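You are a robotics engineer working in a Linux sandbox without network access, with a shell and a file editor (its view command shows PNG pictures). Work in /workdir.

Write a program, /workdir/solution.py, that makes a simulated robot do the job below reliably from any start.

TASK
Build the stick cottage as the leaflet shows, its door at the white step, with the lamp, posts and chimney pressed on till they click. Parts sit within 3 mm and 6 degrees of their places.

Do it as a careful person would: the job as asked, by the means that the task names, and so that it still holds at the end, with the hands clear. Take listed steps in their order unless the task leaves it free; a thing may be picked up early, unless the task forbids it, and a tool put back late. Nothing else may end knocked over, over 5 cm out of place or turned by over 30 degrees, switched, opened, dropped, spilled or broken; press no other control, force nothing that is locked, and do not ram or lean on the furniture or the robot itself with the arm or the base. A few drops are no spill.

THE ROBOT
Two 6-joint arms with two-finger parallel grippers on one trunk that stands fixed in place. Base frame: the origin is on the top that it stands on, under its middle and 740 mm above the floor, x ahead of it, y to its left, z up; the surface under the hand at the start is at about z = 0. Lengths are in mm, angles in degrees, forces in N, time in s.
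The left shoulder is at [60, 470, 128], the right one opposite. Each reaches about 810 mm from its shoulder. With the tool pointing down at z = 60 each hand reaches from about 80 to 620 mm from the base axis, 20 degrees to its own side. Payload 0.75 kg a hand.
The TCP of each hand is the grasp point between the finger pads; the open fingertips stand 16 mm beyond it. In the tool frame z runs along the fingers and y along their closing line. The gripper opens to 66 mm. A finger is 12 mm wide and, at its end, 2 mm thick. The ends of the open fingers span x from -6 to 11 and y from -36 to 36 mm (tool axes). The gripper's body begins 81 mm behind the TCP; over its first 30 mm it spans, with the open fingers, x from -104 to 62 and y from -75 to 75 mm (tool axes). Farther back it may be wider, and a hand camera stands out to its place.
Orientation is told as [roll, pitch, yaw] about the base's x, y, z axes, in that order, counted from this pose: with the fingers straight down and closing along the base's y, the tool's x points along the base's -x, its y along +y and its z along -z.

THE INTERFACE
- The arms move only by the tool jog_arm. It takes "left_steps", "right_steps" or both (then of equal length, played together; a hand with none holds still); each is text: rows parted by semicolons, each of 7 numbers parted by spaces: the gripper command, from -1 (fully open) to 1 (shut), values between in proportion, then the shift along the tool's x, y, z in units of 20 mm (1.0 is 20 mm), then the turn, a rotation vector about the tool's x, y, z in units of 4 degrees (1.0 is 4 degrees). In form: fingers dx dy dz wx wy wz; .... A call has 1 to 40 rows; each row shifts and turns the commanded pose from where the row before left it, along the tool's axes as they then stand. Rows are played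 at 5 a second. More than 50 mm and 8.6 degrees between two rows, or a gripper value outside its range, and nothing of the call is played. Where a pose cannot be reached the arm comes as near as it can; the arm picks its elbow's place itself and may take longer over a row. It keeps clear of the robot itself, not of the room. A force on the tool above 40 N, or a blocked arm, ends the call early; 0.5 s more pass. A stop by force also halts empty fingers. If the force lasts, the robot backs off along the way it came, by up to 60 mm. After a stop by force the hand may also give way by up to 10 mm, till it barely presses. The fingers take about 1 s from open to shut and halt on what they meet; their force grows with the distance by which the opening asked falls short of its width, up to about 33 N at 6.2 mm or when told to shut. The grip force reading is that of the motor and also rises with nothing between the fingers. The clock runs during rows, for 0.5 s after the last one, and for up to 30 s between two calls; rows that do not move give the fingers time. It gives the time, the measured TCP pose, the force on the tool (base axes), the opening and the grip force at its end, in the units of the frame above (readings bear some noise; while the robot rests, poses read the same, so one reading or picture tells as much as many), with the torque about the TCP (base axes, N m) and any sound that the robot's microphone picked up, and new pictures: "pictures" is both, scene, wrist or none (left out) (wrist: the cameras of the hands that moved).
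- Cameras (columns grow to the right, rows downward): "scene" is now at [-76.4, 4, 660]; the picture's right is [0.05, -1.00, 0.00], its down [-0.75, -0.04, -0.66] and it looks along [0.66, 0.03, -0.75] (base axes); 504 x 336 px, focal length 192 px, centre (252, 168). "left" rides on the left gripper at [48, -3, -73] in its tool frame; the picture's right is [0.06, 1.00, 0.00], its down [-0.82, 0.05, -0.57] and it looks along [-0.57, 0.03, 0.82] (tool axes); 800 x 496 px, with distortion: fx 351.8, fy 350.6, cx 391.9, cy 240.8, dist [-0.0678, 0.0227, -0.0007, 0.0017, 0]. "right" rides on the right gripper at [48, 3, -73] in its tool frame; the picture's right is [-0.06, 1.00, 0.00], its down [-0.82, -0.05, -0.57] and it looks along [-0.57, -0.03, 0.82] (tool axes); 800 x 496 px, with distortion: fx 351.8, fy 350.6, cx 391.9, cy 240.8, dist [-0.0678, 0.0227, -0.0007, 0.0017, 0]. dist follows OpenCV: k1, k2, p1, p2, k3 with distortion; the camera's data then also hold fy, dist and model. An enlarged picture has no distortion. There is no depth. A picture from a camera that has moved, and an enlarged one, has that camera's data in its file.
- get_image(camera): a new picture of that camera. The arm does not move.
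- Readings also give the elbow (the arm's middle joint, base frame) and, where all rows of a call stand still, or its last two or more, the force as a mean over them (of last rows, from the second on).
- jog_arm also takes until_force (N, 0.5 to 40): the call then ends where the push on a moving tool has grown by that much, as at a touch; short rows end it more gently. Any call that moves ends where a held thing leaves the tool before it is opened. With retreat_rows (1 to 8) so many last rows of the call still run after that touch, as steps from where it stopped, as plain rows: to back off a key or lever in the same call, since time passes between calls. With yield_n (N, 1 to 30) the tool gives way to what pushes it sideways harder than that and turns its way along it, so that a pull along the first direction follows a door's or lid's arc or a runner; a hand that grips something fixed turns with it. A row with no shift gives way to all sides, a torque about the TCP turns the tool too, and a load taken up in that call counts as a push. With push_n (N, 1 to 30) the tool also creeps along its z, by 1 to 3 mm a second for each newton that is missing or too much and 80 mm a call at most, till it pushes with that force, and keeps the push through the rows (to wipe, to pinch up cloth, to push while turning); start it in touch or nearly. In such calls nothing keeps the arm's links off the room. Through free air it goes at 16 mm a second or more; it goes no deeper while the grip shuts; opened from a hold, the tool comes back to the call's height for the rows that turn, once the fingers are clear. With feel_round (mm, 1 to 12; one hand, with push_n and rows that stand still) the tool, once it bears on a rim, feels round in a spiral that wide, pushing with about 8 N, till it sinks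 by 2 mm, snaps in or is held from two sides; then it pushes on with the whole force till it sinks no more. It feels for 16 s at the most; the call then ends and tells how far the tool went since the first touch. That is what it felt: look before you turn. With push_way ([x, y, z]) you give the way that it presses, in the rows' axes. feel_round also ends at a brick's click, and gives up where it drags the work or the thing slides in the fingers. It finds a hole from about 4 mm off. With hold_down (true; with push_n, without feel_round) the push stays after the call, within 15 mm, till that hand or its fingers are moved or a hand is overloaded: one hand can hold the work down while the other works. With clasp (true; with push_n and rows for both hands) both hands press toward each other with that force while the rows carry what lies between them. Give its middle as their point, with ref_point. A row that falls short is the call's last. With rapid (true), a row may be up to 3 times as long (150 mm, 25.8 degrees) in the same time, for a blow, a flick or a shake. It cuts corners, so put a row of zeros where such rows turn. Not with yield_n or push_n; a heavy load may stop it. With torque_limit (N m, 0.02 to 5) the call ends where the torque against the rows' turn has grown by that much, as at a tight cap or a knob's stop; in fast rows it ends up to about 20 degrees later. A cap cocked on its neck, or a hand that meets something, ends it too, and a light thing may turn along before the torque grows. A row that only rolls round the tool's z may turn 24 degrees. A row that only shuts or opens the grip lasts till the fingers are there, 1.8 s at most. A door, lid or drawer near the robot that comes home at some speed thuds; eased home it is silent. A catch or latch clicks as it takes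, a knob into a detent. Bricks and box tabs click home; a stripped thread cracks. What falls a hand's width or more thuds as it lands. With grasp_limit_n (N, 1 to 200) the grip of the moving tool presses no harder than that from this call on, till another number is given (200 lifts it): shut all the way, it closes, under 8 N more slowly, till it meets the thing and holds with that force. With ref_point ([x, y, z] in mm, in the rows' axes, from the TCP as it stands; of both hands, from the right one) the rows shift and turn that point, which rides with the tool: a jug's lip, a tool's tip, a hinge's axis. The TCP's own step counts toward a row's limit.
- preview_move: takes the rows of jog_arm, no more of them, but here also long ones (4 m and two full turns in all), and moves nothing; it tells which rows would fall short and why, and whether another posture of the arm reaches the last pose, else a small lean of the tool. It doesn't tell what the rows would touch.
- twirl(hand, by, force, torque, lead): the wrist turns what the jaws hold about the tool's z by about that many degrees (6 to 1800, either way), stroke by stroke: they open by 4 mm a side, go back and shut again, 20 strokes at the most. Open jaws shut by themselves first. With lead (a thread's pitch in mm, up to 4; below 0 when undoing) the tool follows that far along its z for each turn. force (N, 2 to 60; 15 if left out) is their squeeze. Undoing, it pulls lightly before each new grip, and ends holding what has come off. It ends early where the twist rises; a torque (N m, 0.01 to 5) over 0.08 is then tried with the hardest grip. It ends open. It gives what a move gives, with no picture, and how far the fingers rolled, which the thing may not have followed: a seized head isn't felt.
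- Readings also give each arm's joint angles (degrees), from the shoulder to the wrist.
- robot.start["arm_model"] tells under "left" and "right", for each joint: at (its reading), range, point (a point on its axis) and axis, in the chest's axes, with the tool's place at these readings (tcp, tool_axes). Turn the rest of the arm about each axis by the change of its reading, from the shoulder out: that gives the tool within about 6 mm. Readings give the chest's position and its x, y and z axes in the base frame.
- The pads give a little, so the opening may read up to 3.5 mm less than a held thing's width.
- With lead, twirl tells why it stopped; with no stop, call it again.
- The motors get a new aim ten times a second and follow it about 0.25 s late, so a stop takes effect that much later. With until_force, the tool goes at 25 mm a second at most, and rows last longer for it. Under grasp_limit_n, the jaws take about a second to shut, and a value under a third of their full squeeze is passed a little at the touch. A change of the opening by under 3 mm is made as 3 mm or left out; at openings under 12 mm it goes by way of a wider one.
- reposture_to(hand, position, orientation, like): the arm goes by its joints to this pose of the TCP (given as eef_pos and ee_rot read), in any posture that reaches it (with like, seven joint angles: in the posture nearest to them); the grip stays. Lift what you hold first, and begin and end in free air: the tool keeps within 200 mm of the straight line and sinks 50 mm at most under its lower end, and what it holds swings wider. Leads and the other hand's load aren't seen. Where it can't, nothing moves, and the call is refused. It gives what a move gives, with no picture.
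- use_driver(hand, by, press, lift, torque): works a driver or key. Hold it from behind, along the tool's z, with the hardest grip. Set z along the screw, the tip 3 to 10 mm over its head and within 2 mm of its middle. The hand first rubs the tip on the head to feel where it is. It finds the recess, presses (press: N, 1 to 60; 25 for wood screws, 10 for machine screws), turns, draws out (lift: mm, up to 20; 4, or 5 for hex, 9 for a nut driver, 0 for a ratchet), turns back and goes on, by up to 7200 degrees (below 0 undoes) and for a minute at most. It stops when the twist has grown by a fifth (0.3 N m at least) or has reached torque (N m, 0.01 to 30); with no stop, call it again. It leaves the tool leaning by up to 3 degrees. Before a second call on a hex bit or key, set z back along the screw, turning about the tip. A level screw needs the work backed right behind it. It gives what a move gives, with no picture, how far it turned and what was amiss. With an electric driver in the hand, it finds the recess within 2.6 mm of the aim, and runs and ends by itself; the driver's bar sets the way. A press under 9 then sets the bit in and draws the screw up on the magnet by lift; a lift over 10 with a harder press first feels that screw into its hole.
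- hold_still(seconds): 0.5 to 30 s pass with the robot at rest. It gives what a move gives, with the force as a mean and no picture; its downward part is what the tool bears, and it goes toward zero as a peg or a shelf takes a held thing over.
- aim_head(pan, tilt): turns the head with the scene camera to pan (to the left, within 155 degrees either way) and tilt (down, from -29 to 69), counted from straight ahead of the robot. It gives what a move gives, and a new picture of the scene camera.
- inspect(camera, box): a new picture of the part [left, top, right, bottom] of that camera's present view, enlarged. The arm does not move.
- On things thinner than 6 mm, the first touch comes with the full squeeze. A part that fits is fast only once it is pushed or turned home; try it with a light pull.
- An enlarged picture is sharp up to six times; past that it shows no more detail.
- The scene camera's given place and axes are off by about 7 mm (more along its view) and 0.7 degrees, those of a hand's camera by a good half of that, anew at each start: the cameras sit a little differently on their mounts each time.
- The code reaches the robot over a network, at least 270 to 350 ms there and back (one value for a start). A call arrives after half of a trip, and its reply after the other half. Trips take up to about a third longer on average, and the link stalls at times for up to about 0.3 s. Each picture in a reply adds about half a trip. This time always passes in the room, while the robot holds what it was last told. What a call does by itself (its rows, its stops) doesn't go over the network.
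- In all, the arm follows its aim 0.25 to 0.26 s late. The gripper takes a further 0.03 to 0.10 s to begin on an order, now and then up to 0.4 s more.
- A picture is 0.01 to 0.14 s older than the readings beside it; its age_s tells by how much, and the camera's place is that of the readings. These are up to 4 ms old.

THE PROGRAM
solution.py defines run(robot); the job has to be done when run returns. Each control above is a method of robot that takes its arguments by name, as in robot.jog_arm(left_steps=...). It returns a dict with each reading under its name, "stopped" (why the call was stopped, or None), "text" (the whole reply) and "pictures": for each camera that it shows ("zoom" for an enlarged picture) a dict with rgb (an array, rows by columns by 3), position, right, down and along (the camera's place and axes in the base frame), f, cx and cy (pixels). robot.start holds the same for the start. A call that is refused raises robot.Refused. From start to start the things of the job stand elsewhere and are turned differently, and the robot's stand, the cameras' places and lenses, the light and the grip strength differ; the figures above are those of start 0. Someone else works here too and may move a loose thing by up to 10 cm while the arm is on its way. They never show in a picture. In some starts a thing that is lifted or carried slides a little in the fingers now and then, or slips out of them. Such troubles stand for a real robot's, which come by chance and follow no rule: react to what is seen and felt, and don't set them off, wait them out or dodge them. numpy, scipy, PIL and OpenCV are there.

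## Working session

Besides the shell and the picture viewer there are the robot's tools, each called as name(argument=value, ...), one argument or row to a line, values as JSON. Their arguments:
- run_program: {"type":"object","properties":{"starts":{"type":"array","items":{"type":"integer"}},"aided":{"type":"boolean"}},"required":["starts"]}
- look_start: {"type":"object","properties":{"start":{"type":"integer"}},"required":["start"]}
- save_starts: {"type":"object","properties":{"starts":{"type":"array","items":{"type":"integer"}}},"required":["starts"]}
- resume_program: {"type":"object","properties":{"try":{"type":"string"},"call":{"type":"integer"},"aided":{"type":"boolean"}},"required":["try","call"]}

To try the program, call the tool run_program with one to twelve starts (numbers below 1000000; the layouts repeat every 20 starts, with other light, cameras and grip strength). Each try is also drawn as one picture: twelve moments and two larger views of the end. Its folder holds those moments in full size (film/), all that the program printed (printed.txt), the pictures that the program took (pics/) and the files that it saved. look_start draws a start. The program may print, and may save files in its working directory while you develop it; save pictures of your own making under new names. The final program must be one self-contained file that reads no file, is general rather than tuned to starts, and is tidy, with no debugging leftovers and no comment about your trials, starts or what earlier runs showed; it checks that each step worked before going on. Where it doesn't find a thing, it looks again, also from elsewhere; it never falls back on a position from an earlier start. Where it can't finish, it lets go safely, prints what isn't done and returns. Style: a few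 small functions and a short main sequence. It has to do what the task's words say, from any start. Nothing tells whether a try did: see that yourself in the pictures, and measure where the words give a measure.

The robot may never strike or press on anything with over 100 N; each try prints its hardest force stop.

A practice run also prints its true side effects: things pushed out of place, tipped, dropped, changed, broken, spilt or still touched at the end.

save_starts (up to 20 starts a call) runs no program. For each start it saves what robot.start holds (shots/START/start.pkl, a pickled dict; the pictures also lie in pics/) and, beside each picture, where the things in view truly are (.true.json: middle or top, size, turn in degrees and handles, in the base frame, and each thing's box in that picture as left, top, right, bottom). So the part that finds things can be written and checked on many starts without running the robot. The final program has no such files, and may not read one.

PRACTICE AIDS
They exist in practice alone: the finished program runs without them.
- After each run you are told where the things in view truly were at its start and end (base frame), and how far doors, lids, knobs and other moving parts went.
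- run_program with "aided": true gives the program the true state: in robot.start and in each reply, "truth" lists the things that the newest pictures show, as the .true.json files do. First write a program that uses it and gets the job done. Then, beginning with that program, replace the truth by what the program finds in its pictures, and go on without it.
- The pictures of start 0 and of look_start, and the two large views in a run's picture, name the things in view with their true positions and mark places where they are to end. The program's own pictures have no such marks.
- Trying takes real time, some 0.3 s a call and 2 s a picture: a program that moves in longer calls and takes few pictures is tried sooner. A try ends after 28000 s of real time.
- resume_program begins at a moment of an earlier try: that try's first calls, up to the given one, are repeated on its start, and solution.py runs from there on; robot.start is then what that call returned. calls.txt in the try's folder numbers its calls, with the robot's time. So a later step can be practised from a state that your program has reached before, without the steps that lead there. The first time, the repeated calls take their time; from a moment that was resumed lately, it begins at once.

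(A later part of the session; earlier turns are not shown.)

run_program(
  starts=[7,8,9,10,11],
  aided=true,
)

```text
start 7: the program ran to its end; ended at 760 s after 371 calls; force stops 0; side effects: none; picture: runs/040_start7/film.png
truly, at the start (base frame, mm): cottage plot middle [264.0, 30.0, 29.0], turned -90.0 degrees; plain wall middle [326.0, 335.0, 54.0], turned 0.0 degrees; window wall middle [209.0, 275.0, 54.0], turned 0.0 degrees; window wall middle [326.0, -285.0, 54.0], turned 0.0 degrees; door wall middle [209.0, -285.0, 54.0], turned 0.0 degrees; cottage roof middle [309.0, -165.0, 50.0], turned -90.0 degrees; battery puck lamp middle [174.0, -120.0, 32.0], turned -90.0 degrees; grooved post middle [219.0, 155.0, 59.0], turned -90.0 degrees; grooved post middle [309.0, 155.0, 59.0], turned -90.0 degrees; grooved post middle [219.0, 210.0, 59.0], turned -90.0 degrees; grooved post middle [309.0, 210.0, 59.0], turned -90.0 degrees; chimney stack middle [174.0, -205.0, 34.0], turned -90.0 degrees; blue craft board middle [264.0, 30.0, 16.0], turned -90.0 degrees; stick cottage leaflet middle [537.0, 3.0, 133.0], turned -88.0 degrees
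truly, at the end (base frame, mm): cottage plot middle [261.0, 41.0, 29.0], turned -90.0 degrees; plain wall middle [306.0, 42.0, 68.0], turned 90.0 degrees; window wall middle [261.0, 87.0, 68.0], turned 0.0 degrees; window wall middle [261.0, -4.0, 68.0], turned 0.0 degrees; door wall middle [216.0, 41.0, 68.0], turned 90.0 degrees; cottage roof middle [260.0, 41.0, 125.0], turned -90.0 degrees; battery puck lamp middle [261.0, 41.0, 46.0], turned -90.0 degrees; grooved post middle [217.0, -4.0, 63.0], turned -90.0 degrees; grooved post middle [307.0, -3.0, 63.0], turned -91.0 degrees; grooved post middle [216.0, 86.0, 63.0], turned -90.0 degrees; grooved post middle [306.0, 87.0, 63.0], turned -90.0 degrees; chimney stack middle [260.0, 10.0, 160.0], turned -89.0 degrees; blue craft board middle [264.0, 30.0, 16.0], turned -90.0 degrees; stick cottage leaflet middle [537.0, 3.0, 133.0], turned -88.0 degrees
 -0.21 -0.56]
  ends [-40.66   0.52  54.63  40.33  -0.27  55.18]
  down [-0.36  2.57  3.5   0.23  0.2   0.2 ]
     plot plot [-2.47 11.18  0.15] 1 0.76
  FINAL door wall [-0.4   0.19  0.25  0.18  0.14  0.08] 0.96
===== roof lean 10 t 629.9
  seen [-0.06 -0.29 -0.09 -0.16  0.01 -0.08] 0.92 0.0
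  seen [ 0.16  0.27 -0.16  0.2  -0.04  0.01] 0.94 0.0
  at grasp [-1.22 -0.08 -0.04 -0.03  0.37 -0.29]
  held [-0.03 -0.88  0.07  0.41  0.05 -0.28] w 4.9
   by reading [-0.29 -0.29 -0.46 -0.34  0.11  0.12]
     plot plot [-2.61 11.06 -0.03] 1 0.74
     held change [ 0.1  -0.27  0.25 -0.04 -0.02  0.07] 0.79 1
   by sight   [-0.69 -0.01 -0.62 -0.28  0.14 -0.1 ]
   by reading [ 0.24 -0.3  -0.24 -0.27  0.05  0.08]
     plot plot [-2.53 11.1   0.06] 1 0.75
     held change [-0.12  0.01  0.11  0.06  0.03  0.11] 0.79 1
   by sight   [ 0.58 -0.31 -0.5  -0.35  0.01  0.05]
  in [-0.99  0.31  2.83  0.26 -0.    0.21]
     plot plot [-2.52 11.16  0.07] 1 0.76
     held change [ 0.1   0.01 -0.13 -0.01 -0.03 -0.02] 0.78 1
  in by sight [-1.02  0.24  2.68  0.24 -0.01  0.19]
  down [-1.02  0.24  2.68  0.24 -0.01  0.19]
     plot plot [-2.55 11.11  0.02] 1 0.77
  FINAL roof [-1.1  -0.11 -0.04  0.05 -0.04  0.21] 0.8
===== chimney lean 5 t 684.3
  seen [ 0.08  0.03 -0.04  0.16 -0.1  -0.11] 0.89 0.0
  seen [-0.18  0.06 -0.15 -0.17  0.1   0.08] 0.89 0.0
  at grasp [-0.91  0.49  0.39 -0.04 -0.25  0.03]
  held [-0.01 -1.07  0.47 -0.23  0.07 -0.47] w 16.8
   by reading [ 0.57 -1.08  4.9   0.71 -0.33 -0.06]
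     plot roof [-3.63 11.12  0.25] 1 0.7
     held change [ 0.09 -0.09  0.19  0.21 -0.01 -0.  ] 0.8 1
   by sight   [-0.53 -0.98  4.87  0.5  -0.32  0.18]
   by reading [ 1.18  0.22  3.24  0.49 -0.62 -0.05]
   by reading [-0.95  0.47 -0.7   0.29 -0.52  0.15]
   by reading [-0.65 -0.4   0.74  0.81 -0.32  0.25]
     plot roof [-3.56 11.13  0.23] 1 0.69
     held change [ 0.03 -0.09  0.15  0.   -0.17  0.11] 0.85 1
   by sight   [-0.63 -0.31  0.53  0.79 -0.14  0.11]
  STATE lined 736.9
  in [-0.2   0.48  1.34 -0.47  0.15  0.33]
     plot roof [-3.58 11.34  0.21] 1 0.69
     held change [-0.06 -0.01  0.06  0.04  0.21  0.06] 0.82 1
  in by sight [-0.23  0.27  1.47 -0.42  0.35  0.41]
  down [-0.23  0.27  1.47 -0.42  0.35  0.41]
  STATE in 742.4
  press 5 [-0.11  0.47  1.24 -0.21  0.35  0.7 ]
      !! 747.6 None ['heard: snap'] w 16.8
  press 15 [-0.36 -0.46  0.66 -0.3   0.45  0.81]
     plot roof [-3.61 10.7   0.31] 1 0.75
  FINAL chimney [ 0.06  0.04  0.1   0.04 -0.06  0.82] 0.84
CLICKS 6 t 759.4

start 8: the program ran to its end; ended at 770 s after 371 calls; force stops 0; side effects: none; picture: runs/040_start8/film.png
truly, at the start (base frame, mm): cottage plot middle [264.0, -20.0, 29.0], turned -90.0 degrees; plain wall middle [326.0, 285.0, 54.0], turned 0.0 degrees; window wall middle [209.0, 225.0, 54.0], turned 0.0 degrees; window wall middle [326.0, -335.0, 54.0], turned 0.0 degrees; door wall middle [209.0, -335.0, 54.0], turned 0.0 degrees; cottage roof middle [309.0, -215.0, 50.0], turned -90.0 degrees; battery puck lamp middle [174.0, -170.0, 32.0], turned -90.0 degrees; grooved post middle [219.0, 105.0, 59.0], turned -90.0 degrees; grooved post middle [309.0, 105.0, 59.0], turned -90.0 degrees; grooved post middle [219.0, 160.0, 59.0], turned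 -90.0 degrees; grooved post middle [309.0, 160.0, 59.0], turned -90.0 degrees; chimney stack middle [174.0, -255.0, 34.0], turned -90.0 degrees; blue craft board middle [264.0, -20.0, 16.0], turned -90.0 degrees; stick cottage leaflet middle [548.0, 1.0, 133.0], turned -89.0 degrees
truly, at the end (base frame, mm): cottage plot middle [260.0, -21.0, 29.0], turned -90.0 degrees; plain wall middle [305.0, -21.0, 68.0], turned -90.0 degrees; window wall middle [260.0, 24.0, 68.0], turned 0.0 degrees; window wall middle [260.0, -66.0, 68.0], turned 0.0 degrees; door wall middle [215.0, -20.0, 68.0], turned 90.0 degrees; cottage roof middle [259.0, -22.0, 125.0], turned -90.0 degrees; battery puck lamp middle [260.0, -21.0, 46.0], turned -90.0 degrees; grooved post middle [215.0, -66.0, 63.0], turned -91.0 degrees; grooved post middle [305.0, -66.0, 63.0], turned -92.0 degrees; grooved post middle [216.0, 24.0, 63.0], turned -91.0 degrees; grooved post middle [306.0, 24.0, 63.0], turned -91.0 degrees; chimney stack middle [259.0, -53.0, 160.0], turned -90.0 degrees; blue craft board middle [264.0, -20.0, 16.0], turned -90.0 degrees; stick cottage leaflet middle [548.0, 1.0, 133.0], turned -89.0 degrees
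 0.14 0.11 0.05 0.05 0.02] 36.1
  seen [-0.25  0.01  0.14 -0.16  0.02  0.08] 0.89 0.0
  seen [ 0.2  -0.11 -0.23  0.07 -0.07 -0.12] 0.88 0.0
  at grasp [-1.35 -0.22 -0.29  0.12  0.05 -0.41]
  held [-0.03  1.05  1.08  0.77  0.04 -0.27] w 5.1
   by reading [-2.22 -1.05  1.43  0.    0.28  0.18]
     plot plot [-3.2  -0.53 -0.51] 1 0.78
     held change [ 0.11 -0.15  0.11  0.07 -0.16  0.09] 0.79 1
   by sight   [-2.28 -0.75  1.43 -0.03  0.44 -0.04]
   by reading [-0.15  0.39 -0.86  0.17  0.55  0.18]
     plot plot [-3.17 -0.6  -0.51] 1 0.79
     held change [ 0.04  0.13  0.06  0.01 -0.01  0.05] 0.79 1
   by sight   [-0.14  0.21 -0.94  0.17  0.57  0.13]
  in [-0.68  0.77  0.89 -0.06 -0.48 -0.02]
     plot plot [-3.21 -0.54 -0.47] 1 0.8
     held change [-0.05  0.04 -0.15  0.03  0.13 -0.02] 0.8 1
  in by sight [-0.65  0.71  0.49 -0.05 -0.35 -0.08]
  down [-0.65  0.71  0.49 -0.05 -0.35 -0.08]
     plot plot [-3.17 -0.45 -0.44] 1 0.8
  FINAL roof [-0.51  1.1   0.1   0.09 -0.1   0.06] 0.83
===== chimney lean 0 t 691.2
  seen [ 0.08 -0.04 -0.07  0.1   0.24  0.  ] 0.85 0.0
  seen [ 0.01  0.19 -0.35 -0.08 -0.17 -0.06] 0.94 0.0
  at grasp [-0.61  1.38 -1.61 -0.3  -0.14 -0.1 ]
  held [-0.08  0.64 -1.3   0.29  0.18 -0.09] w 17.0
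   by reading [ 1.43 -1.02 10.35  0.95 -0.58 -0.02]
     plot roof [-3.82  0.33 -0.42] 1 0.73
     held change [ 0.13 -0.34  0.56 -0.06 -0.19 -0.29] 0.85 1
   by sight   [ 0.51  0.13  9.94  1.03 -0.38  0.3 ]
   by reading [ 0.32  1.32  0.52  1.13 -0.5   0.18]
   by reading [-0.52  0.43 -0.43  0.94 -0.4   0.09]
     plot roof [-4.12 -1.03 -1.12] 1 0.74
     held change [ 0.05  0.06  0.16  0.22 -0.11  0.02] 0.88 1
   by sight   [-1.38 -1.01 -0.6   0.71 -0.28 -0.62]
   by reading [ 0.52 -1.1  -1.6   0.69 -0.36 -0.52]
   by reading [-0.99 -0.66 -0.98  0.61 -0.26 -0.53]
     plot roof [-4.1  -0.92 -1.12] 1 0.73
     held change [-0.05 -0.03 -0.   -0.04  0.04  0.17] 0.88 1
   by sight   [-0.94 -0.46 -0.96  0.66 -0.3  -0.71]
  STATE lined 746.3
  in [ 0.37  0.15  4.4  -0.77  0.22  0.89]
     plot roof [-3.91 -1.07 -1.07] 1 0.75
     held change [ 0.08  0.02 -0.04 -0.02 -0.2   0.  ] 0.89 1
  in by sight [ 0.28  0.38  4.41 -0.78  0.01  0.83]
  down [ 0.28  0.38  4.41 -0.78  0.01  0.83]
  STATE in 752.0
  press 5 [-0.32 -0.9   2.45 -1.36  0.25  0.82]
      !! 757.3 None ['heard: snap'] w 17.0
  press 15 [-0.77 -1.18  0.36 -1.75  0.38  0.82]
     plot roof [-4.67 -2.17 -0.17] 1 0.73
  FINAL chimney [ 0.02  0.09  0.33  0.08 -0.35 -0.08] 0.84
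CLICKS 6 t 769.3

start 9: the program ran to its end; ended at 908 s after 436 calls; force stops 0; side effects: none; picture: runs/040_start9/film.png
truly, at the start (base frame, mm): cottage plot middle [314.0, 80.0, 29.0], turned -90.0 degrees; plain wall middle [376.0, 385.0, 54.0], turned 0.0 degrees; window wall middle [259.0, 325.0, 54.0], turned 0.0 degrees; window wall middle [376.0, -235.0, 54.0], turned 0.0 degrees; door wall middle [259.0, -235.0, 54.0], turned 0.0 degrees; cottage roof middle [359.0, -115.0, 50.0], turned -90.0 degrees; battery puck lamp middle [224.0, -70.0, 32.0], turned -90.0 degrees; grooved post middle [269.0, 205.0, 59.0], turned -90.0 degrees; grooved post middle [359.0, 205.0, 59.0], turned -90.0 degrees; grooved post middle [269.0, 260.0, 59.0], turned -90.0 degrees; grooved post middle [359.0, 260.0, 59.0], turned -90.0 degrees; chimney stack middle [224.0, -155.0, 34.0], turned -90.0 degrees; blue craft board middle [314.0, 80.0, 16.0], turned -90.0 degrees; stick cottage leaflet middle [589.0, 80.0, 133.0], turned -90.0 degrees
truly, at the end (base frame, mm): cottage plot middle [299.0, 76.0, 29.0], turned -91.0 degrees; plain wall middle [345.0, 76.0, 68.0], turned 89.0 degrees; window wall middle [300.0, 121.0, 68.0], turned -1.0 degrees; window wall middle [299.0, 31.0, 68.0], turned -1.0 degrees; door wall middle [254.0, 76.0, 68.0], turned 89.0 degrees; cottage roof middle [298.0, 75.0, 125.0], turned -91.0 degrees; battery puck lamp middle [299.0, 76.0, 46.0], turned -93.0 degrees; grooved post middle [254.0, 32.0, 63.0], turned -90.0 degrees; grooved post middle [344.0, 31.0, 63.0], turned -90.0 degrees; grooved post middle [255.0, 122.0, 63.0], turned -91.0 degrees; grooved post middle [345.0, 121.0, 63.0], turned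 -91.0 degrees; chimney stack middle [298.0, 44.0, 160.0], turned -91.0 degrees; blue craft board middle [314.0, 80.0, 16.0], turned -90.0 degrees; stick cottage leaflet middle [589.0, 80.0, 133.0], turned -90.0 degrees
3   0.35 -0.12 -1.18]
   by reading [ 0.73 -0.06  2.62  0.58 -0.11 -0.2 ]
     plot roof [-15.4   -4.29  -0.66] 1 0.72
     held change [ 0.05  0.02  0.08  0.15  0.12 -0.35] 0.84 1
   by sight   [ 0.5  -0.04  2.52  0.44 -0.23  0.14]
  STATE lined 819.2
  in [-0.63  0.56  7.72  0.07 -0.07  0.13]
     plot roof [-15.37  -4.28  -0.66] 1 0.74
     held change [ 0.09 -0.02 -0.02 -0.11 -0.18 -0.18] 0.81 1
  in by sight [-0.41  0.46  7.76 -0.04 -0.25 -0.06]
  AGAIN
   by reading [-1.41 -1.18 -0.86 -0.16  0.17  0.19]
     plot roof [-15.54  -4.22  -0.76] 1 0.75
     held change [-0.18 -0.03  0.16  0.21  0.16  0.5 ] 0.87 1
   by sight   [-1.48 -0.99 -1.04 -0.36  0.   -0.41]
   by reading [-1.19  0.25  0.04 -0.47 -0.19 -0.34]
   by reading [ 0.49  0.94 -2.55 -0.26 -0.09 -0.43]
   by reading [-0.1  -0.74  0.26 -0.46 -0.19 -0.24]
     plot roof [-15.55  -4.24  -0.76] 1 0.74
     held change [ 0.    0.59 -1.18 -0.82  0.2   0.28] 0.77 1
   by sight   [-0.07 -1.43  1.39  0.35 -0.39 -0.54]
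   by reading [ 0.91  1.35  0.77  0.54 -0.3  -0.9 ]
   by reading [-0.1   0.45  0.97  0.54 -0.3  -0.91]
     plot roof [-15.54  -4.18  -0.74] 1 0.73
     held change [ 0.03 -0.48  1.18  1.02 -0.22 -0.45] 0.86 1
   by sight   [-0.1   0.99 -0.26 -0.48 -0.08 -0.43]
  STATE lined 858.7
  in [-0.02  0.56  8.2   1.08 -0.21  0.49]
     plot roof [-15.54  -4.05  -0.74] 1 0.73
     held change [ 0.13 -0.02 -0.22 -0.34 -0.07 -0.37] 0.82 1
  in by sight [ 0.12  0.47  7.97  0.75 -0.28  0.11]
  AGAIN
   by reading [-1.34 -1.3   0.8   0.06  0.18  0.08]
     plot roof [-15.55  -4.47  -0.86] 1 0.75
     held change [-0.18 -0.04  0.15  0.17  0.1   0.62] 0.87 1
   by sight   [-1.25 -1.63  0.64 -0.11  0.08 -0.65]
   by reading [ 0.79 -1.04 -0.76 -0.32 -0.01 -0.87]
   by reading [-0.18  0.45 -0.48  0.09 -0.02 -0.58]
     plot roof [-15.55  -4.29  -0.83] 1 0.74
     held change [ 0.01  0.11 -0.18 -0.09  0.04 -0.03] 0.84 1
   by sight   [-0.12  0.48 -0.15  0.19 -0.09 -0.52]
  STATE lined 883.5
  in [-0.2   0.16  1.42  0.22 -0.1   0.76]
     plot roof [-15.55  -4.5   -0.84] 1 0.71
     held change [ 0.06 -0.08  0.12  0.04 -0.09 -0.2 ] 0.8 1
  in by sight [-0.01  0.22  1.54  0.25 -0.2   0.56]
  down [-0.01  0.22  1.54  0.25 -0.2   0.56]
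  STATE in 889.6
  press 5 [-0.26  0.05  1.41  0.55 -0.3   0.42]
      !! 895.0 None ['heard: snap'] w 17.2
  press 15 [-0.41 -0.71  0.29  0.84 -0.4   0.26]
     plot roof [-15.76  -5.06  -1.01] 1 0.77
  FINAL chimney [ 0.08  0.    0.08  0.25 -0.15  0.17] 0.86
CLICKS 6 t 907.8

start 10: the program ran to its end; ended at 703 s after 362 calls; force stops 0; side effects: none; picture: runs/040_start10/film.png
truly, at the start (base frame, mm): cottage plot middle [314.0, -20.0, 29.0], turned -90.0 degrees; plain wall middle [376.0, 285.0, 54.0], turned 0.0 degrees; window wall middle [259.0, 225.0, 54.0], turned 0.0 degrees; window wall middle [376.0, -335.0, 54.0], turned 0.0 degrees; door wall middle [259.0, -335.0, 54.0], turned 0.0 degrees; cottage roof middle [359.0, -215.0, 50.0], turned -90.0 degrees; battery puck lamp middle [224.0, -170.0, 32.0], turned -90.0 degrees; grooved post middle [269.0, 105.0, 59.0], turned -90.0 degrees; grooved post middle [359.0, 105.0, 59.0], turned -90.0 degrees; grooved post middle [269.0, 160.0, 59.0], turned -90.0 degrees; grooved post middle [359.0, 160.0, 59.0], turned -90.0 degrees; chimney stack middle [224.0, -255.0, 34.0], turned -90.0 degrees; blue craft board middle [314.0, -20.0, 16.0], turned -90.0 degrees; stick cottage leaflet middle [595.0, -9.0, 133.0], turned -92.0 degrees
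truly, at the end (base frame, mm): cottage plot middle [302.0, -17.0, 29.0], turned -89.0 degrees; plain wall middle [346.0, -16.0, 68.0], turned -89.0 degrees; window wall middle [301.0, 28.0, 68.0], turned 1.0 degrees; window wall middle [302.0, -62.0, 68.0], turned 1.0 degrees; door wall middle [256.0, -18.0, 68.0], turned 91.0 degrees; cottage roof middle [300.0, -18.0, 125.0], turned -89.0 degrees; battery puck lamp middle [302.0, -17.0, 46.0], turned -88.0 degrees; grooved post middle [257.0, -63.0, 63.0], turned -89.0 degrees; grooved post middle [347.0, -62.0, 63.0], turned -89.0 degrees; grooved post middle [256.0, 27.0, 63.0], turned -90.0 degrees; grooved post middle [346.0, 28.0, 63.0], turned -90.0 degrees; chimney stack middle [301.0, -49.0, 160.0], turned -88.0 degrees; blue craft board middle [314.0, -20.0, 16.0], turned -90.0 degrees; stick cottage leaflet middle [595.0, -9.0, 133.0], turned -92.0 degrees
  0.09] w 5.2
   by reading [-1.1  -2.74 -0.39 -0.3  -0.06 -0.09]
     plot plot [-10.39   5.32   0.84] 1 0.73
     held change [ 0.21 -0.07  0.37  0.26 -0.26 -0.16] 0.78 1
   by sight   [-1.51 -2.99 -0.58 -0.53  0.18 -0.39]
   by reading [-1.54  0.67 -0.5  -0.4   0.69 -0.33]
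   by reading [ 0.64  0.29  0.27 -0.22  0.58 -0.43]
     plot plot [-10.23   5.5    1.09] 1 0.75
     held change [-0.03  0.14  0.19  0.08  0.02 -0.04] 0.77 1
   by sight   [ 0.93  0.28 -0.   -0.31  0.55 -0.15]
   by reading [ 0.33 -0.33 -1.19 -0.41  0.66 -0.13]
     plot plot [-10.28   5.42   1.01] 1 0.76
     held change [ 0.02  0.11 -0.03 -0.01  0.02 -0.06] 0.78 1
   by sight   [ 0.26 -0.52 -1.22 -0.41  0.63 -0.13]
  in [-0.14  1.18  0.87  0.61 -0.65  0.17]
     plot plot [-10.18   5.57   1.15] 1 0.78
     held change [-0.31 -0.2   0.   -0.15  0.35  0.1 ] 0.79 1
  in by sight [-0.6   0.78  0.89  0.45 -0.31  0.14]
  down [-0.6   0.78  0.89  0.45 -0.31  0.14]
     plot plot [-10.18   5.58   1.15] 1 0.83
  FINAL roof [-0.82  0.55  0.47  0.12 -0.09  0.2 ] 0.83
===== chimney lean 0 t 624.0
  seen [ 0.09  0.12 -0.12  0.2  -0.26 -0.1 ] 0.9 0.0
  seen [-0.    0.05 -0.31 -0.19  0.07 -0.04] 0.9 0.0
  at grasp [-0.29  0.33  0.23 -0.02 -0.13 -0.4 ]
  held [ 0.14  0.68  1.69  0.1  -0.31 -0.11] w 16.9
   by reading [-2.78 -3.15  3.45 -0.01  0.07  0.03]
     plot roof [-11.04   6.34   1.45] 1 0.69
     held change [ 0.06 -0.32  0.91  0.3   0.11 -0.24] 0.76 1
   by sight   [-3.59 -2.03  2.54 -0.3  -0.04  0.59]
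   by reading [ 0.72  0.55  2.78 -0.21  0.17  0.66]
   by reading [ 0.96  0.17  3.5   0.06 -0.34  0.78]
   by reading [-0.11 -0.35 -0.79 -0.4   0.28  0.69]
     plot roof [-11.27   6.17   1.45] 1 0.67
     held change [-0.04  0.03 -0.16 -0.09  0.02 -0.06] 0.83 1
   by sight   [-0.22 -0.55 -0.54 -0.31  0.25  0.77]
  STATE lined 674.7
  in [-0.53  0.43  4.67  0.61 -0.17 -0.74]
     plot roof [-11.26   6.29   1.43] 1 0.61
     held change [-0.06 -0.02  0.02 -0.01  0.22  0.03] 0.84 1
  in by sight [-0.48  0.22  4.68  0.59  0.05 -0.71]
  down [-0.48  0.22  4.68  0.59  0.05 -0.71]
  STATE in 680.2
  press 5 [-1.28 -1.75  2.03  0.01  0.59 -0.52]
  press 15 [-1.94 -3.43  2.06 -0.39  1.03 -0.34]
      !! 688.1 None ['heard: snap, pop'] w 16.8
  press 18 [-2.51 -4.27  0.77 -0.68  1.45 -0.15]
      !! 690.7 None ['heard: snap'] w 16.8
  press 21 [-2.93 -4.86  0.67 -0.88  1.77  0.04]
     plot roof [-13.61   1.53   0.72] 1 0.68
  FINAL chimney [-0.03  0.05  0.65  0.1  -0.14  0.77] 0.86
CLICKS 6 t 702.4

start 11: the program ran to its end; ended at 456 s after 235 calls; force stops 0; side effects: none; picture: runs/040_start11/film.png
truly, at the start (base frame, mm): cottage plot middle [364.0, 30.0, 29.0], turned -90.0 degrees; plain wall middle [426.0, 335.0, 54.0], turned 0.0 degrees; window wall middle [309.0, 275.0, 54.0], turned 0.0 degrees; window wall middle [426.0, -285.0, 54.0], turned 0.0 degrees; door wall middle [309.0, -285.0, 54.0], turned 0.0 degrees; cottage roof middle [409.0, -165.0, 50.0], turned -90.0 degrees; battery puck lamp middle [274.0, -120.0, 32.0], turned -90.0 degrees; grooved post middle [319.0, 155.0, 59.0], turned -90.0 degrees; grooved post middle [409.0, 155.0, 59.0], turned -90.0 degrees; grooved post middle [319.0, 210.0, 59.0], turned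 -90.0 degrees; grooved post middle [409.0, 210.0, 59.0], turned -90.0 degrees; chimney stack middle [274.0, -205.0, 34.0], turned -90.0 degrees; blue craft board middle [364.0, 30.0, 16.0], turned -90.0 degrees; stick cottage leaflet middle [641.0, 65.0, 133.0], turned -86.0 degrees
truly, at the end (base frame, mm): cottage plot middle [359.0, 40.0, 29.0], turned -88.0 degrees; plain wall middle [426.0, 335.0, 54.0], turned 0.0 degrees; window wall middle [309.0, 275.0, 54.0], turned 0.0 degrees; window wall middle [426.0, -285.0, 54.0], turned 0.0 degrees; door wall middle [309.0, -285.0, 54.0], turned 0.0 degrees; cottage roof middle [409.0, -165.0, 50.0], turned -90.0 degrees; battery puck lamp middle [359.0, 40.0, 46.0], turned -88.0 degrees; grooved post middle [319.0, 155.0, 59.0], turned -90.0 degrees; grooved post middle [451.0, 191.0, 27.0], turned -142.0 degrees; grooved post middle [319.0, 210.0, 59.0], turned -90.0 degrees; grooved post middle [409.0, 210.0, 59.0], turned -90.0 degrees; chimney stack middle [274.0, -205.0, 34.0], turned -90.0 degrees; blue craft board middle [364.0, 30.0, 16.0], turned -90.0 degrees; stick cottage leaflet middle [641.0, 65.0, 133.0], turned -86.0 degrees
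 [-0.4  -0.04 -0.95 -0.03 -0.02  0.06] [0.29 0.22 0.31 0.04 0.11 0.04] 20.4
     plot plot [-2.43  8.04  2.18] 1 0.68
     held change [ 0.92  0.03 -4.6   0.13 -0.77 -0.76] 0.26 2
   by sight   [-1.36 -0.25  4.65 -1.43  0.85 -0.11]
   by reading [ 0.26  0.2   0.8  -1.25  0.85 -0.23]
     plot plot [-2.41  8.02  2.21] 1 0.7
     held change [-2.82  0.63 -3.81  0.38  2.13  0.68] 0.25 2
   by sight   [ 3.16 -0.34  4.92 -1.54 -1.31 -0.91]
   by reading [ 0.13 -0.64  5.08 -1.83 -1.29 -0.76]
   by reading [-0.93  0.38 -3.41 -0.12 -1.35 -1.  ]
     plot plot [-2.43  8.02  2.18] 1 0.72
     held change [-0.41  0.14  1.26  0.14  0.33 -0.04] 0.18 2
   by sight   [-0.49  0.29 -4.44 -0.25 -1.7  -0.99]
   by reading [ 0.35  0.2   0.09 -0.34 -1.71 -0.81]
     plot plot [-2.48  7.98  2.19] 1 0.72
     held change [ 0.73 -0.01  4.28 -0.01 -0.64 -0.23] 0.22 2
   by sight   [-0.68  0.09 -4.3  -0.35 -1.06 -0.58]
   by reading [-1.11  0.26 -2.21 -0.27 -0.86 -0.52]
     plot plot [-2.45  7.98  2.16] 1 0.71
     held change [ 0.18  0.04  1.98  0.1  -0.1  -0.34] 0.25 2
   by sight   [-1.32  0.05 -4.06 -0.39 -0.77 -0.21]
  in [1.5  0.81 2.95 0.74 0.71 0.14]
     plot plot [-2.51  8.    2.23] 1 0.72
     held change [ 0.71 -0.77  0.01 -0.72 -0.53  0.51] 0.26 2
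  in by sight [2.44 0.01 3.05 0.03 0.13 0.59]
  down [2.44 0.01 3.05 0.03 0.13 0.59]
  press 5 [ 0.11  3.57 -5.41  1.08  0.86  0.81]
  press 15 [ -3.66   7.52 -18.58   2.42   1.89   0.84]
  press 18 [ -6.16  12.31 -30.09   3.78   2.6    0.85]
  press 21 [ -8.26  16.01 -39.31   4.87   3.2    0.93]
  press 24 [ -9.35  19.39 -47.87   5.61   3.8    1.02]
  press 27 [ -8.12  22.57 -51.23   5.88   3.92   1.43]
  press 27 [ -6.71  24.99 -54.97   6.05   4.05   1.9 ]
  AGAIN
   by reading [-1.39 -0.05 -1.92 -0.05  0.1  -0.03]
     plot plot [-5.18  9.97  2.27] 1 0.7
     held change [  6.48   0.26  11.06  -0.28 -10.59  -0.22] 0.16 2
   by sight   [-10.38   1.51 -12.93  -0.18  10.69   0.25]
   by reading [-0.75  0.86 -2.45  0.06  0.17  0.03]
      look left [ 0.6   0.05  1.93 -0.02  0.03 -0.04] [0.27 0.19 0.23 0.03 0.1  0.03] 65.6
     plot plot [-5.35  9.9   2.32] 1 0.71
     held change [  9.82   0.15   3.74  -0.02 -10.98  -0.62] 0.15 2
   by sight   [-11.04   0.43  -7.42  -0.29  11.21   0.7 ]
Stopped at the back right post: the left arm does not reach that far. Not built in: back right post, front right post, back left post, front left post, plain wall, left window wall, right window wall, door wall, roof, chimney
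CLICKS 1 t 455.4
```

```bash
cd /workdir; ./lg 040_start7 040_start8 040_start9 040_start10 040_start11 | sed -E 's/ seen [0-9.]+ 0\.0 / /g; s/ FINAL \[[^]]*\]/ F/' | cut -c1-600
```

```text
##### 040_start7
 | scene 150 [4.8 -5.8 1.9 -0.4 -0.3 0.3]
lamp lean 0 t 18.0: seen 0.55 0.0 <3/2> in [0.8 0.8 2.0] p5(0.6,0.7,2.2) p15 !snap p18 F 0.57
back right post lean 0 t 94.4: seen 0.73 0.0 <4/2> in [-0. -0.2 4.7] p5(0.2,1.0,2.5) p15(0.2,3.3,1.6) p18(0.3,3.9,1.2) !snap p21(1.0,5.2,2.4) F 0.79
front right post lean 0 t 157.7: seen 0.77 0.0 <2/2> in [-0.6 -0.1 2.7] p5 !snap p15 F 0.77
back left post lean 0 t 211.1: seen 0.75 0.0 <2/2> in [0.4 -0.7 7.6] STIRRED [-1.5 -0.2 3.4] p5 !snap p15 F 0.67
front left post lean 0 t 266.4: seen 0.78 0.0 <3/2> in [-0.3 -0.3 2.3] p5 p15 !snap p18 F 0.7
plain wall lean 0 t 327.8: seen 1.0 0.0 {held change [1.95 0.42 -0.55 0.39 -1.58 0.24] 0.89 1} <6/2> in [0.2 0.5 58.4] down [1.1 1.7 1.6] F 0.95
left window wall lean 0 t 398.6: seen 1.0 0.0 <2/2> in [-0.7 0.8 56.8] down [0.6 -0.2 0.7] F 0.96
right window wall lean 0 t 469.9: seen 1.0 0.0 {held change [1.93 -0.73 0.13 -0.61 -1.51 -0.24] 0.87 1} <3/2> in [-1.4 -0.8 57.4] down [0.4 0.9 1.7] F 0.98
door wall lean 5 t 530.5: seen 1.0 0.0 <12/2> in [-0.3 -1.6 55.2] down [-0.4 2.6 3.5] F 0.96
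roof lean 10 t 629.9: seen 0.94 0.0 <2/2> in [-1.0 0.3 2.8] F 0.8
chimney lean 5 t 684.3: seen 0.89 0.0 <4/2> in [-0.2 0.5 1.3] p5 !snap p15 F 0.84 | CLICKS 6 t 759.4
##### 040_start8
 | scene 150 [4.3 2.7 -17.3 0.2 -0.2 0.2]
lamp lean 0 t 18.3: seen 0.56 0.0 <1/0> | look right [2.5 -1.0 -0.7 -0.1 -0.1 -0.0] [0.1 0.2 0.1 0.1 0.0 0.0] 34.2 <1/2> in [0.4 1.7 1.6] p5 p15 !snap p18(-1.0,-2.4,1.3) F 0.54
back right post lean 15 t 95.9: | look left [0.5 0.6 2.4 -0.0 0.0 -0.1] [0.2 0.2 0.2 0.1 0.1 0.0] 93.1 | look left [0.1 0.5 2.6 0.0 -0.0 -0.0] [0.2 0.1 0.1 0.1 0.0 0.0] 105.5 | look left [0.2 0.4 2.6 0.0 0.0 -0.0] [0.2 0.2 0.1 0.1 0.0 0.0] 106.0 <1/0> | look left [0.8 -1.0 4.1 -0. 0.1 -0.1] [0.3 0.2 0.2 0.1 0.1 0.0] 129.3 {held change [1.17 -1.38 3.88 -0.34 -0.65 2.16] 0.69 1} <5/1> | look left [0.6 -0.9 4.3 0.0 0.0 -0.1] [0.3 0.2 0.2 0.1 0.1 0.0] 137.2 in [-0.1 -1.5 7.6] STIRRED [-1.1 -0.5 1.2] | look left [0.6 -0.8 4.1 -0.1 -0. -0.0] [0.2 0.2 0.2 0.1 0.1 0.0] 126.7 {plot plot [-0.71 -0.75 -0
front right post lean 5 t 170.2: | look left [0.6 1.6 1.6 -0.1 -0.0 -0.0] [0.2 0.2 0.1 0.1 0.1 0.0] 72.5 | look left [0.4 0.3 0.7 0.1 -0. 0.0] [0.1 0.1 0.1 0.0 0.0 0.0] 20.7 <1/1> | look left [-0.5 -1.9 1.2 0.1 0.0 -0.0] [0.3 0.2 0.1 0.1 0.1 0.0] 52.9 <5/2> in [-0.1 -1.1 8.0] STIRRED [-1.9 -1.4 1.4] {held change [-0.08 2.16 -0.35 1.83 0.1 0.45] 0.65 1} p5 !snap p15(-0.5,2.1,0.9) F 0.79
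back left post lean 0 t 241.5: seen 0.83 0.0 <2/2> in [-0.4 0.0 2.1] p5 !snap p15 F 0.69
front left post lean 0 t 295.0: | look left [-0.1 1.1 -0.6 -0.1 0. -0.0] [0.2 0.2 0.1 0.1 0.1 0.0] 23.0 seen 0.82 0.0 <5/2> in [0.6 -0.8 7.6] STIRRED [-1.7 0.1 3.5] p5 !snap p15 F 0.77
plain wall lean 10 t 364.6: seen 0.99 0.0 {held change [1.02 0.86 -3.91 0.75 -1.05 -0.01] 0.86 1} <3/2> in [0.1 -0.6 57.4] down [0.6 -0.3 2.2] F 0.89
left window wall lean 0 t 424.2: seen 0.95 0.0 <4/2> in [-0.8 0.8 58.2] down [1.3 -1.2 0.8] F 0.93
right window wall lean 0 t 498.2: seen 1.0 0.0 {held change [1.98 -1.17 -0.02 -0.96 -1.84 0.24] 0.9 1} <5/2> in [0.8 -1.0 58.7] down [0.8 0.8 0.5] F 0.98
door wall lean 0 t 568.4: seen 1.0 0.0 <3/2> in [-0.9 -1.2 57.8] down [0.5 2.1 1.9] | look right [-0.1 0.4 1.6 0.1 0.2 0.2] [0.5 0.2 0.2 0.1 0.1 0.0] 76.8 F 0.93
roof lean 0 t 632.5: | look right [0.2 -0.1 -0.8 -0.1 -0.0 -0.1] [0.2 0.1 0.1 0.1 0.1 0.0] 36.1 seen 0.88 0.0 <2/2> in [-0.7 0.8 0.9] F 0.83
chimney lean 0 t 691.2: seen 0.94 0.0 <5/3> in [0.4 0.1 4.4] p5(-0.3,-0.9,2.5) !snap p15 F 0.84 | CLICKS 6 t 769.3
##### 040_start9
 | scene 150 [4.5 -0.0 -10.1 0.1 -0.3 0.1]
lamp lean 15 t 18.6: seen 0.66 0.0 {held change [-0.1 -0.18 -2.74 -0.27 0.49 -0.01] 0.66 1} <8/4> in [0.1 0.6 2.0] p5(0.6,0.4,2.6) !snap p15(-0.2,-2.2,1.6) F 0.54
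back right post lean 0 t 115.6: seen 0.78 0.0 <4/3> in [0.8 -0.4 7.7] STIRRED [-3.4 -1.1 1.3] p5(1.1,0.2,3.0) !snap p15(0.3,2.1,0.2) F 0.79
front right post lean 0 t 187.5: seen 0.84 0.0 <2/2> in [-0.2 -1.7 8.4] STIRRED [-1.2 -0.6 4.8] p5 !snap p15(-2.6,2.3,0.3) F 0.8
back left post lean 0 t 244.8: seen 0.85 0.0 <10/5> in [0.6 0.1 6.9] STIRRED [-2.3 -0.4 3.0] p5 !snap p15 F 0.77
front left post lean 0 t 349.8: seen 0.84 0.0 <2/2> in [-0.1 -2.4 9.5] STIRRED [-1.4 -0.8 5.5] p5 !snap p15(-1.2,2.3,0.8) F 0.8
plain wall lean 0 t 413.8: seen 0.94 0.0 <2/2> in [0.7 0.4 58.3] down [0.3 -0. 2.5] F 0.94
left window wall lean 0 t 476.3: seen 0.95 0.0 <4/2> in [-1.1 1.1 57.7] down [2.2 -2.0 1.1] | look left [-0.0 -0.5 1.0 -0.1 -0.1 -0.0] [0.2 0.2 0.1 0.0 0.1 0.0] 37.3 F 0.92
right window wall lean 20 t 558.9: seen 0.91 0.0 <6/4> in [-1.9 -1.3 58.0] down [1.3 1.5 2.3] F 0.98
door wall lean 20 t 642.1: seen 0.93 0.0 <4/3> in [-0.7 -1.5 57.8] down [-0.2 1.6 2.5] F 0.91
roof lean 25 t 714.0: seen 0.94 0.0 <2/2> in [-0.2 -0.1 -0.2] F 0.85
chimney lean 15 t 764.6: seen 0.89 0.0 <3/2> in [-0.6 0.6 7.7] | AGAIN <6/3> in [-0.0 0.6 8.2] | AGAIN <3/2> in [-0.2 0.2 1.4] p5 !snap p15 F 0.86 | CLICKS 6 t 907.8
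##### 040_start10
 | scene 150 [-2. -9.6 1.3 -0.7 0.0 -0. ]
lamp lean 0 t 17.7: seen 0.54 0.0 <1/0> | look right [1.6 -1.0 -0.5 -0.1 -0.1 -0.0] [0.1 0.2 0.1 0.1 0.0 0.0] 16.7 <1/2> in [-0.1 0.8 2.1] {held change [0.18 -0.02 -0.12 -0.14 -0.27 -0. ] 0.49 2} p5(-0.1,0.6,2.5) p15(-0.3,0.6,2.5) !snap p18 F 0.5
back right post lean 25 t 82.0: seen 0.77 0.002 seen 0.71 0.031 <4/3> in [0.3 -4.5 9.1] STIRRED [-4.2 -3.9 1.5] {held change [-0.4 2.22 0.14 1.89 0.36 0.05] 0.65 1} p5 !snap p15 {plot plot [-6.87 1.56 -0.28] 3 0.54} F 0.68
front right post lean 10 t 149.6: | look left [-0.0 -1.8 0.4 0.0 0.0 -0.1] [0.2 0.2 0.1 0.1 0.1 0.0] 25.2 seen 0.68 0.007 {held change [-1.41 -2.18 1.33 -3.46 1.36 -0.66] 0.59 1} <3/3> in [-0.6 -0.1 4.6] p5(-0.9,1.7,4.9) !snap p15(-2.1,3.7,1.4) F 0.7
back left post lean 0 t 206.4: | look left [0.3 -1.1 0.2 -0.1 -0.2 -0.0] [0.3 0.2 0.1 0.0 0.1 0.0] 17.7 seen 0.87 0.007 seen 0.82 0.005 <2/2> in [-0.5 -0.2 4.4] p5 !snap p15 F 0.71
front left post lean 0 t 264.0: seen 0.8 0.005 <2/2> in [1.0 -1.0 8.7] STIRRED [-2.0 -1.1 3.3] p5 !snap p15 F 0.75
plain wall lean 15 t 324.3: | look left [-0.7 -0.0 -0.3 -0.0 0.1 -0.1] [0.3 0.2 0.3 0.1 0.1 0.0] 15.1 seen 0.89 0.003 seen 0.98 0.003 <3/2> in [-0.2 2. 57.8] down [-0.4 -1.9 2.4] F 0.78
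left window wall lean 0 t 383.4: seen 0.99 0.004 seen 0.99 0.007 <2/2> in [-0.5 0.8 58.6] down [0.8 -0.5 2.1] F 0.94
right window wall lean 0 t 448.4: seen 1.0 0.0 {held change [2.26 -0.32 0.35 -0.25 -2.03 -0.11] 0.91 1} <3/2> in [-1.0 -1.1 57.6] down [1.5 1.0 2.9] F 0.97
door wall lean 0 t 508.6: seen 1.0 0.0 <2/2> in [-0.7 -2.1 57.5] down [0.4 2.4 2.3] F 0.95
roof lean 0 t 563.5: seen 0.87 0.0 <4/3> in [-0.1 1.2 0.9] F 0.83
chimney lean 0 t 624.0: seen 0.9 0.0 <4/2> in [-0.5 0.4 4.7] p5 p15(-1.9,-3.4,2.1) !snap, pop p18(-2.5,-4.3,0.8) !snap p21(-2.9,-4.9,0.7) F 0.86 | CLICKS 6 t 702.4
##### 040_start11
 | look left [-11.1 7.4 -1.6 -0.4 -0.0 0.8 ] [0.4 0.3 0.3 0.1 0.1 0.0] 30.5 | look left [20.4 0.1 -0.1 -0.0 0.1 0.1] [0.4 0.3 0.3 0.1 0.1 0.0] 4577.2 | scene 150 [-8.6 -7.4 11.1 -0.5 0.4 0.2]
lamp lean 10 t 18.3: seen 0.68 0.0 {held change [-0.07 -0.01 -0.13 -0.14 0. 0.19] 0.45 2} {held change [-0.03 0. -0.03 -0.09 0.06 -0.03] 0.39 2} <3/2> in [0.1 0.8 1.3] {held change [0.33 0.07 -0.15 0.22 -0.41 0.02] 0.41 2} p5 !snap p15 F 0.41
back right post lean 20 t 87.7: | look left [-7.9 -3.8 -1.4 0. 0.1 0.0] [0.2 0.3 0.2 0.1 0.1 0.0] 79.6 seen 0.39 0.43 | Looking again, for with the back right post it is not where it was. | truth [('cottage plot', [363.0, 30.0, 29.0], -90.0, 0), ('grooved post', [319.0, 155.0, 59.0], -90.0, 0), ('grooved post', [409.0, 155.0, 59.0], -90.0, 0), ('grooved post', [319.0, 210.0, 59.0], -90.0 | look left [0.3 -0.1 0.3 -0.1 -0.1 0.1] [0.4 0.4 0.3 0.1 0.1 0.1] 23.1 | find back right post [(array([41.3, 124.6, 8.7 ]), np.float64(0.6)), (array([41.9, 126.0, 17.2]), np.float64(0.5)), (array([44.2, 125.1
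back right post lean 25 t 102.6: | look left [-0.3 -0.6 -2.4 -0.1 0.0 0.3] [0.3 0.2 0.2 0.0 0.1 0.0] 96.8 seen 0.73 0.002 | look left [1.4 1.0 -2.7 -0.0 -0.0 0.3] [0.2 0.1 0.2 0.0 0.1 0.0] 109.9 seen 0.69 0.008 | look left [1.6 0.9 -2.5 -0.1 0. 0.4] [0.2 0.1 0.2 0.0 0.1 0.0] 102.5 <1/0> | look left [0.3 1.1 -3.9 0.1 0.2 0.1] [0.2 0.2 0.2 0.0 0.1 0.0] 104.4 {plot plot [-0.91 0.04 0.06] 3 0.5} <3/1> | look left [0.3 1.4 -3.4 0.0 0.1 0.1 ] [0.2 0.2 0.2 0.0 0.1 0.0] 80.3 in [0.7 -1.0 4.2] | look left [0.6 1.2 -3.3 0.1 0.2 0.2] [0.2 0.2 0.2 0.0 0.1 0.0] 84.4 p5 p15 p18(1.2,3.9,-4.7) p21(-2.0,6.2,-1
```

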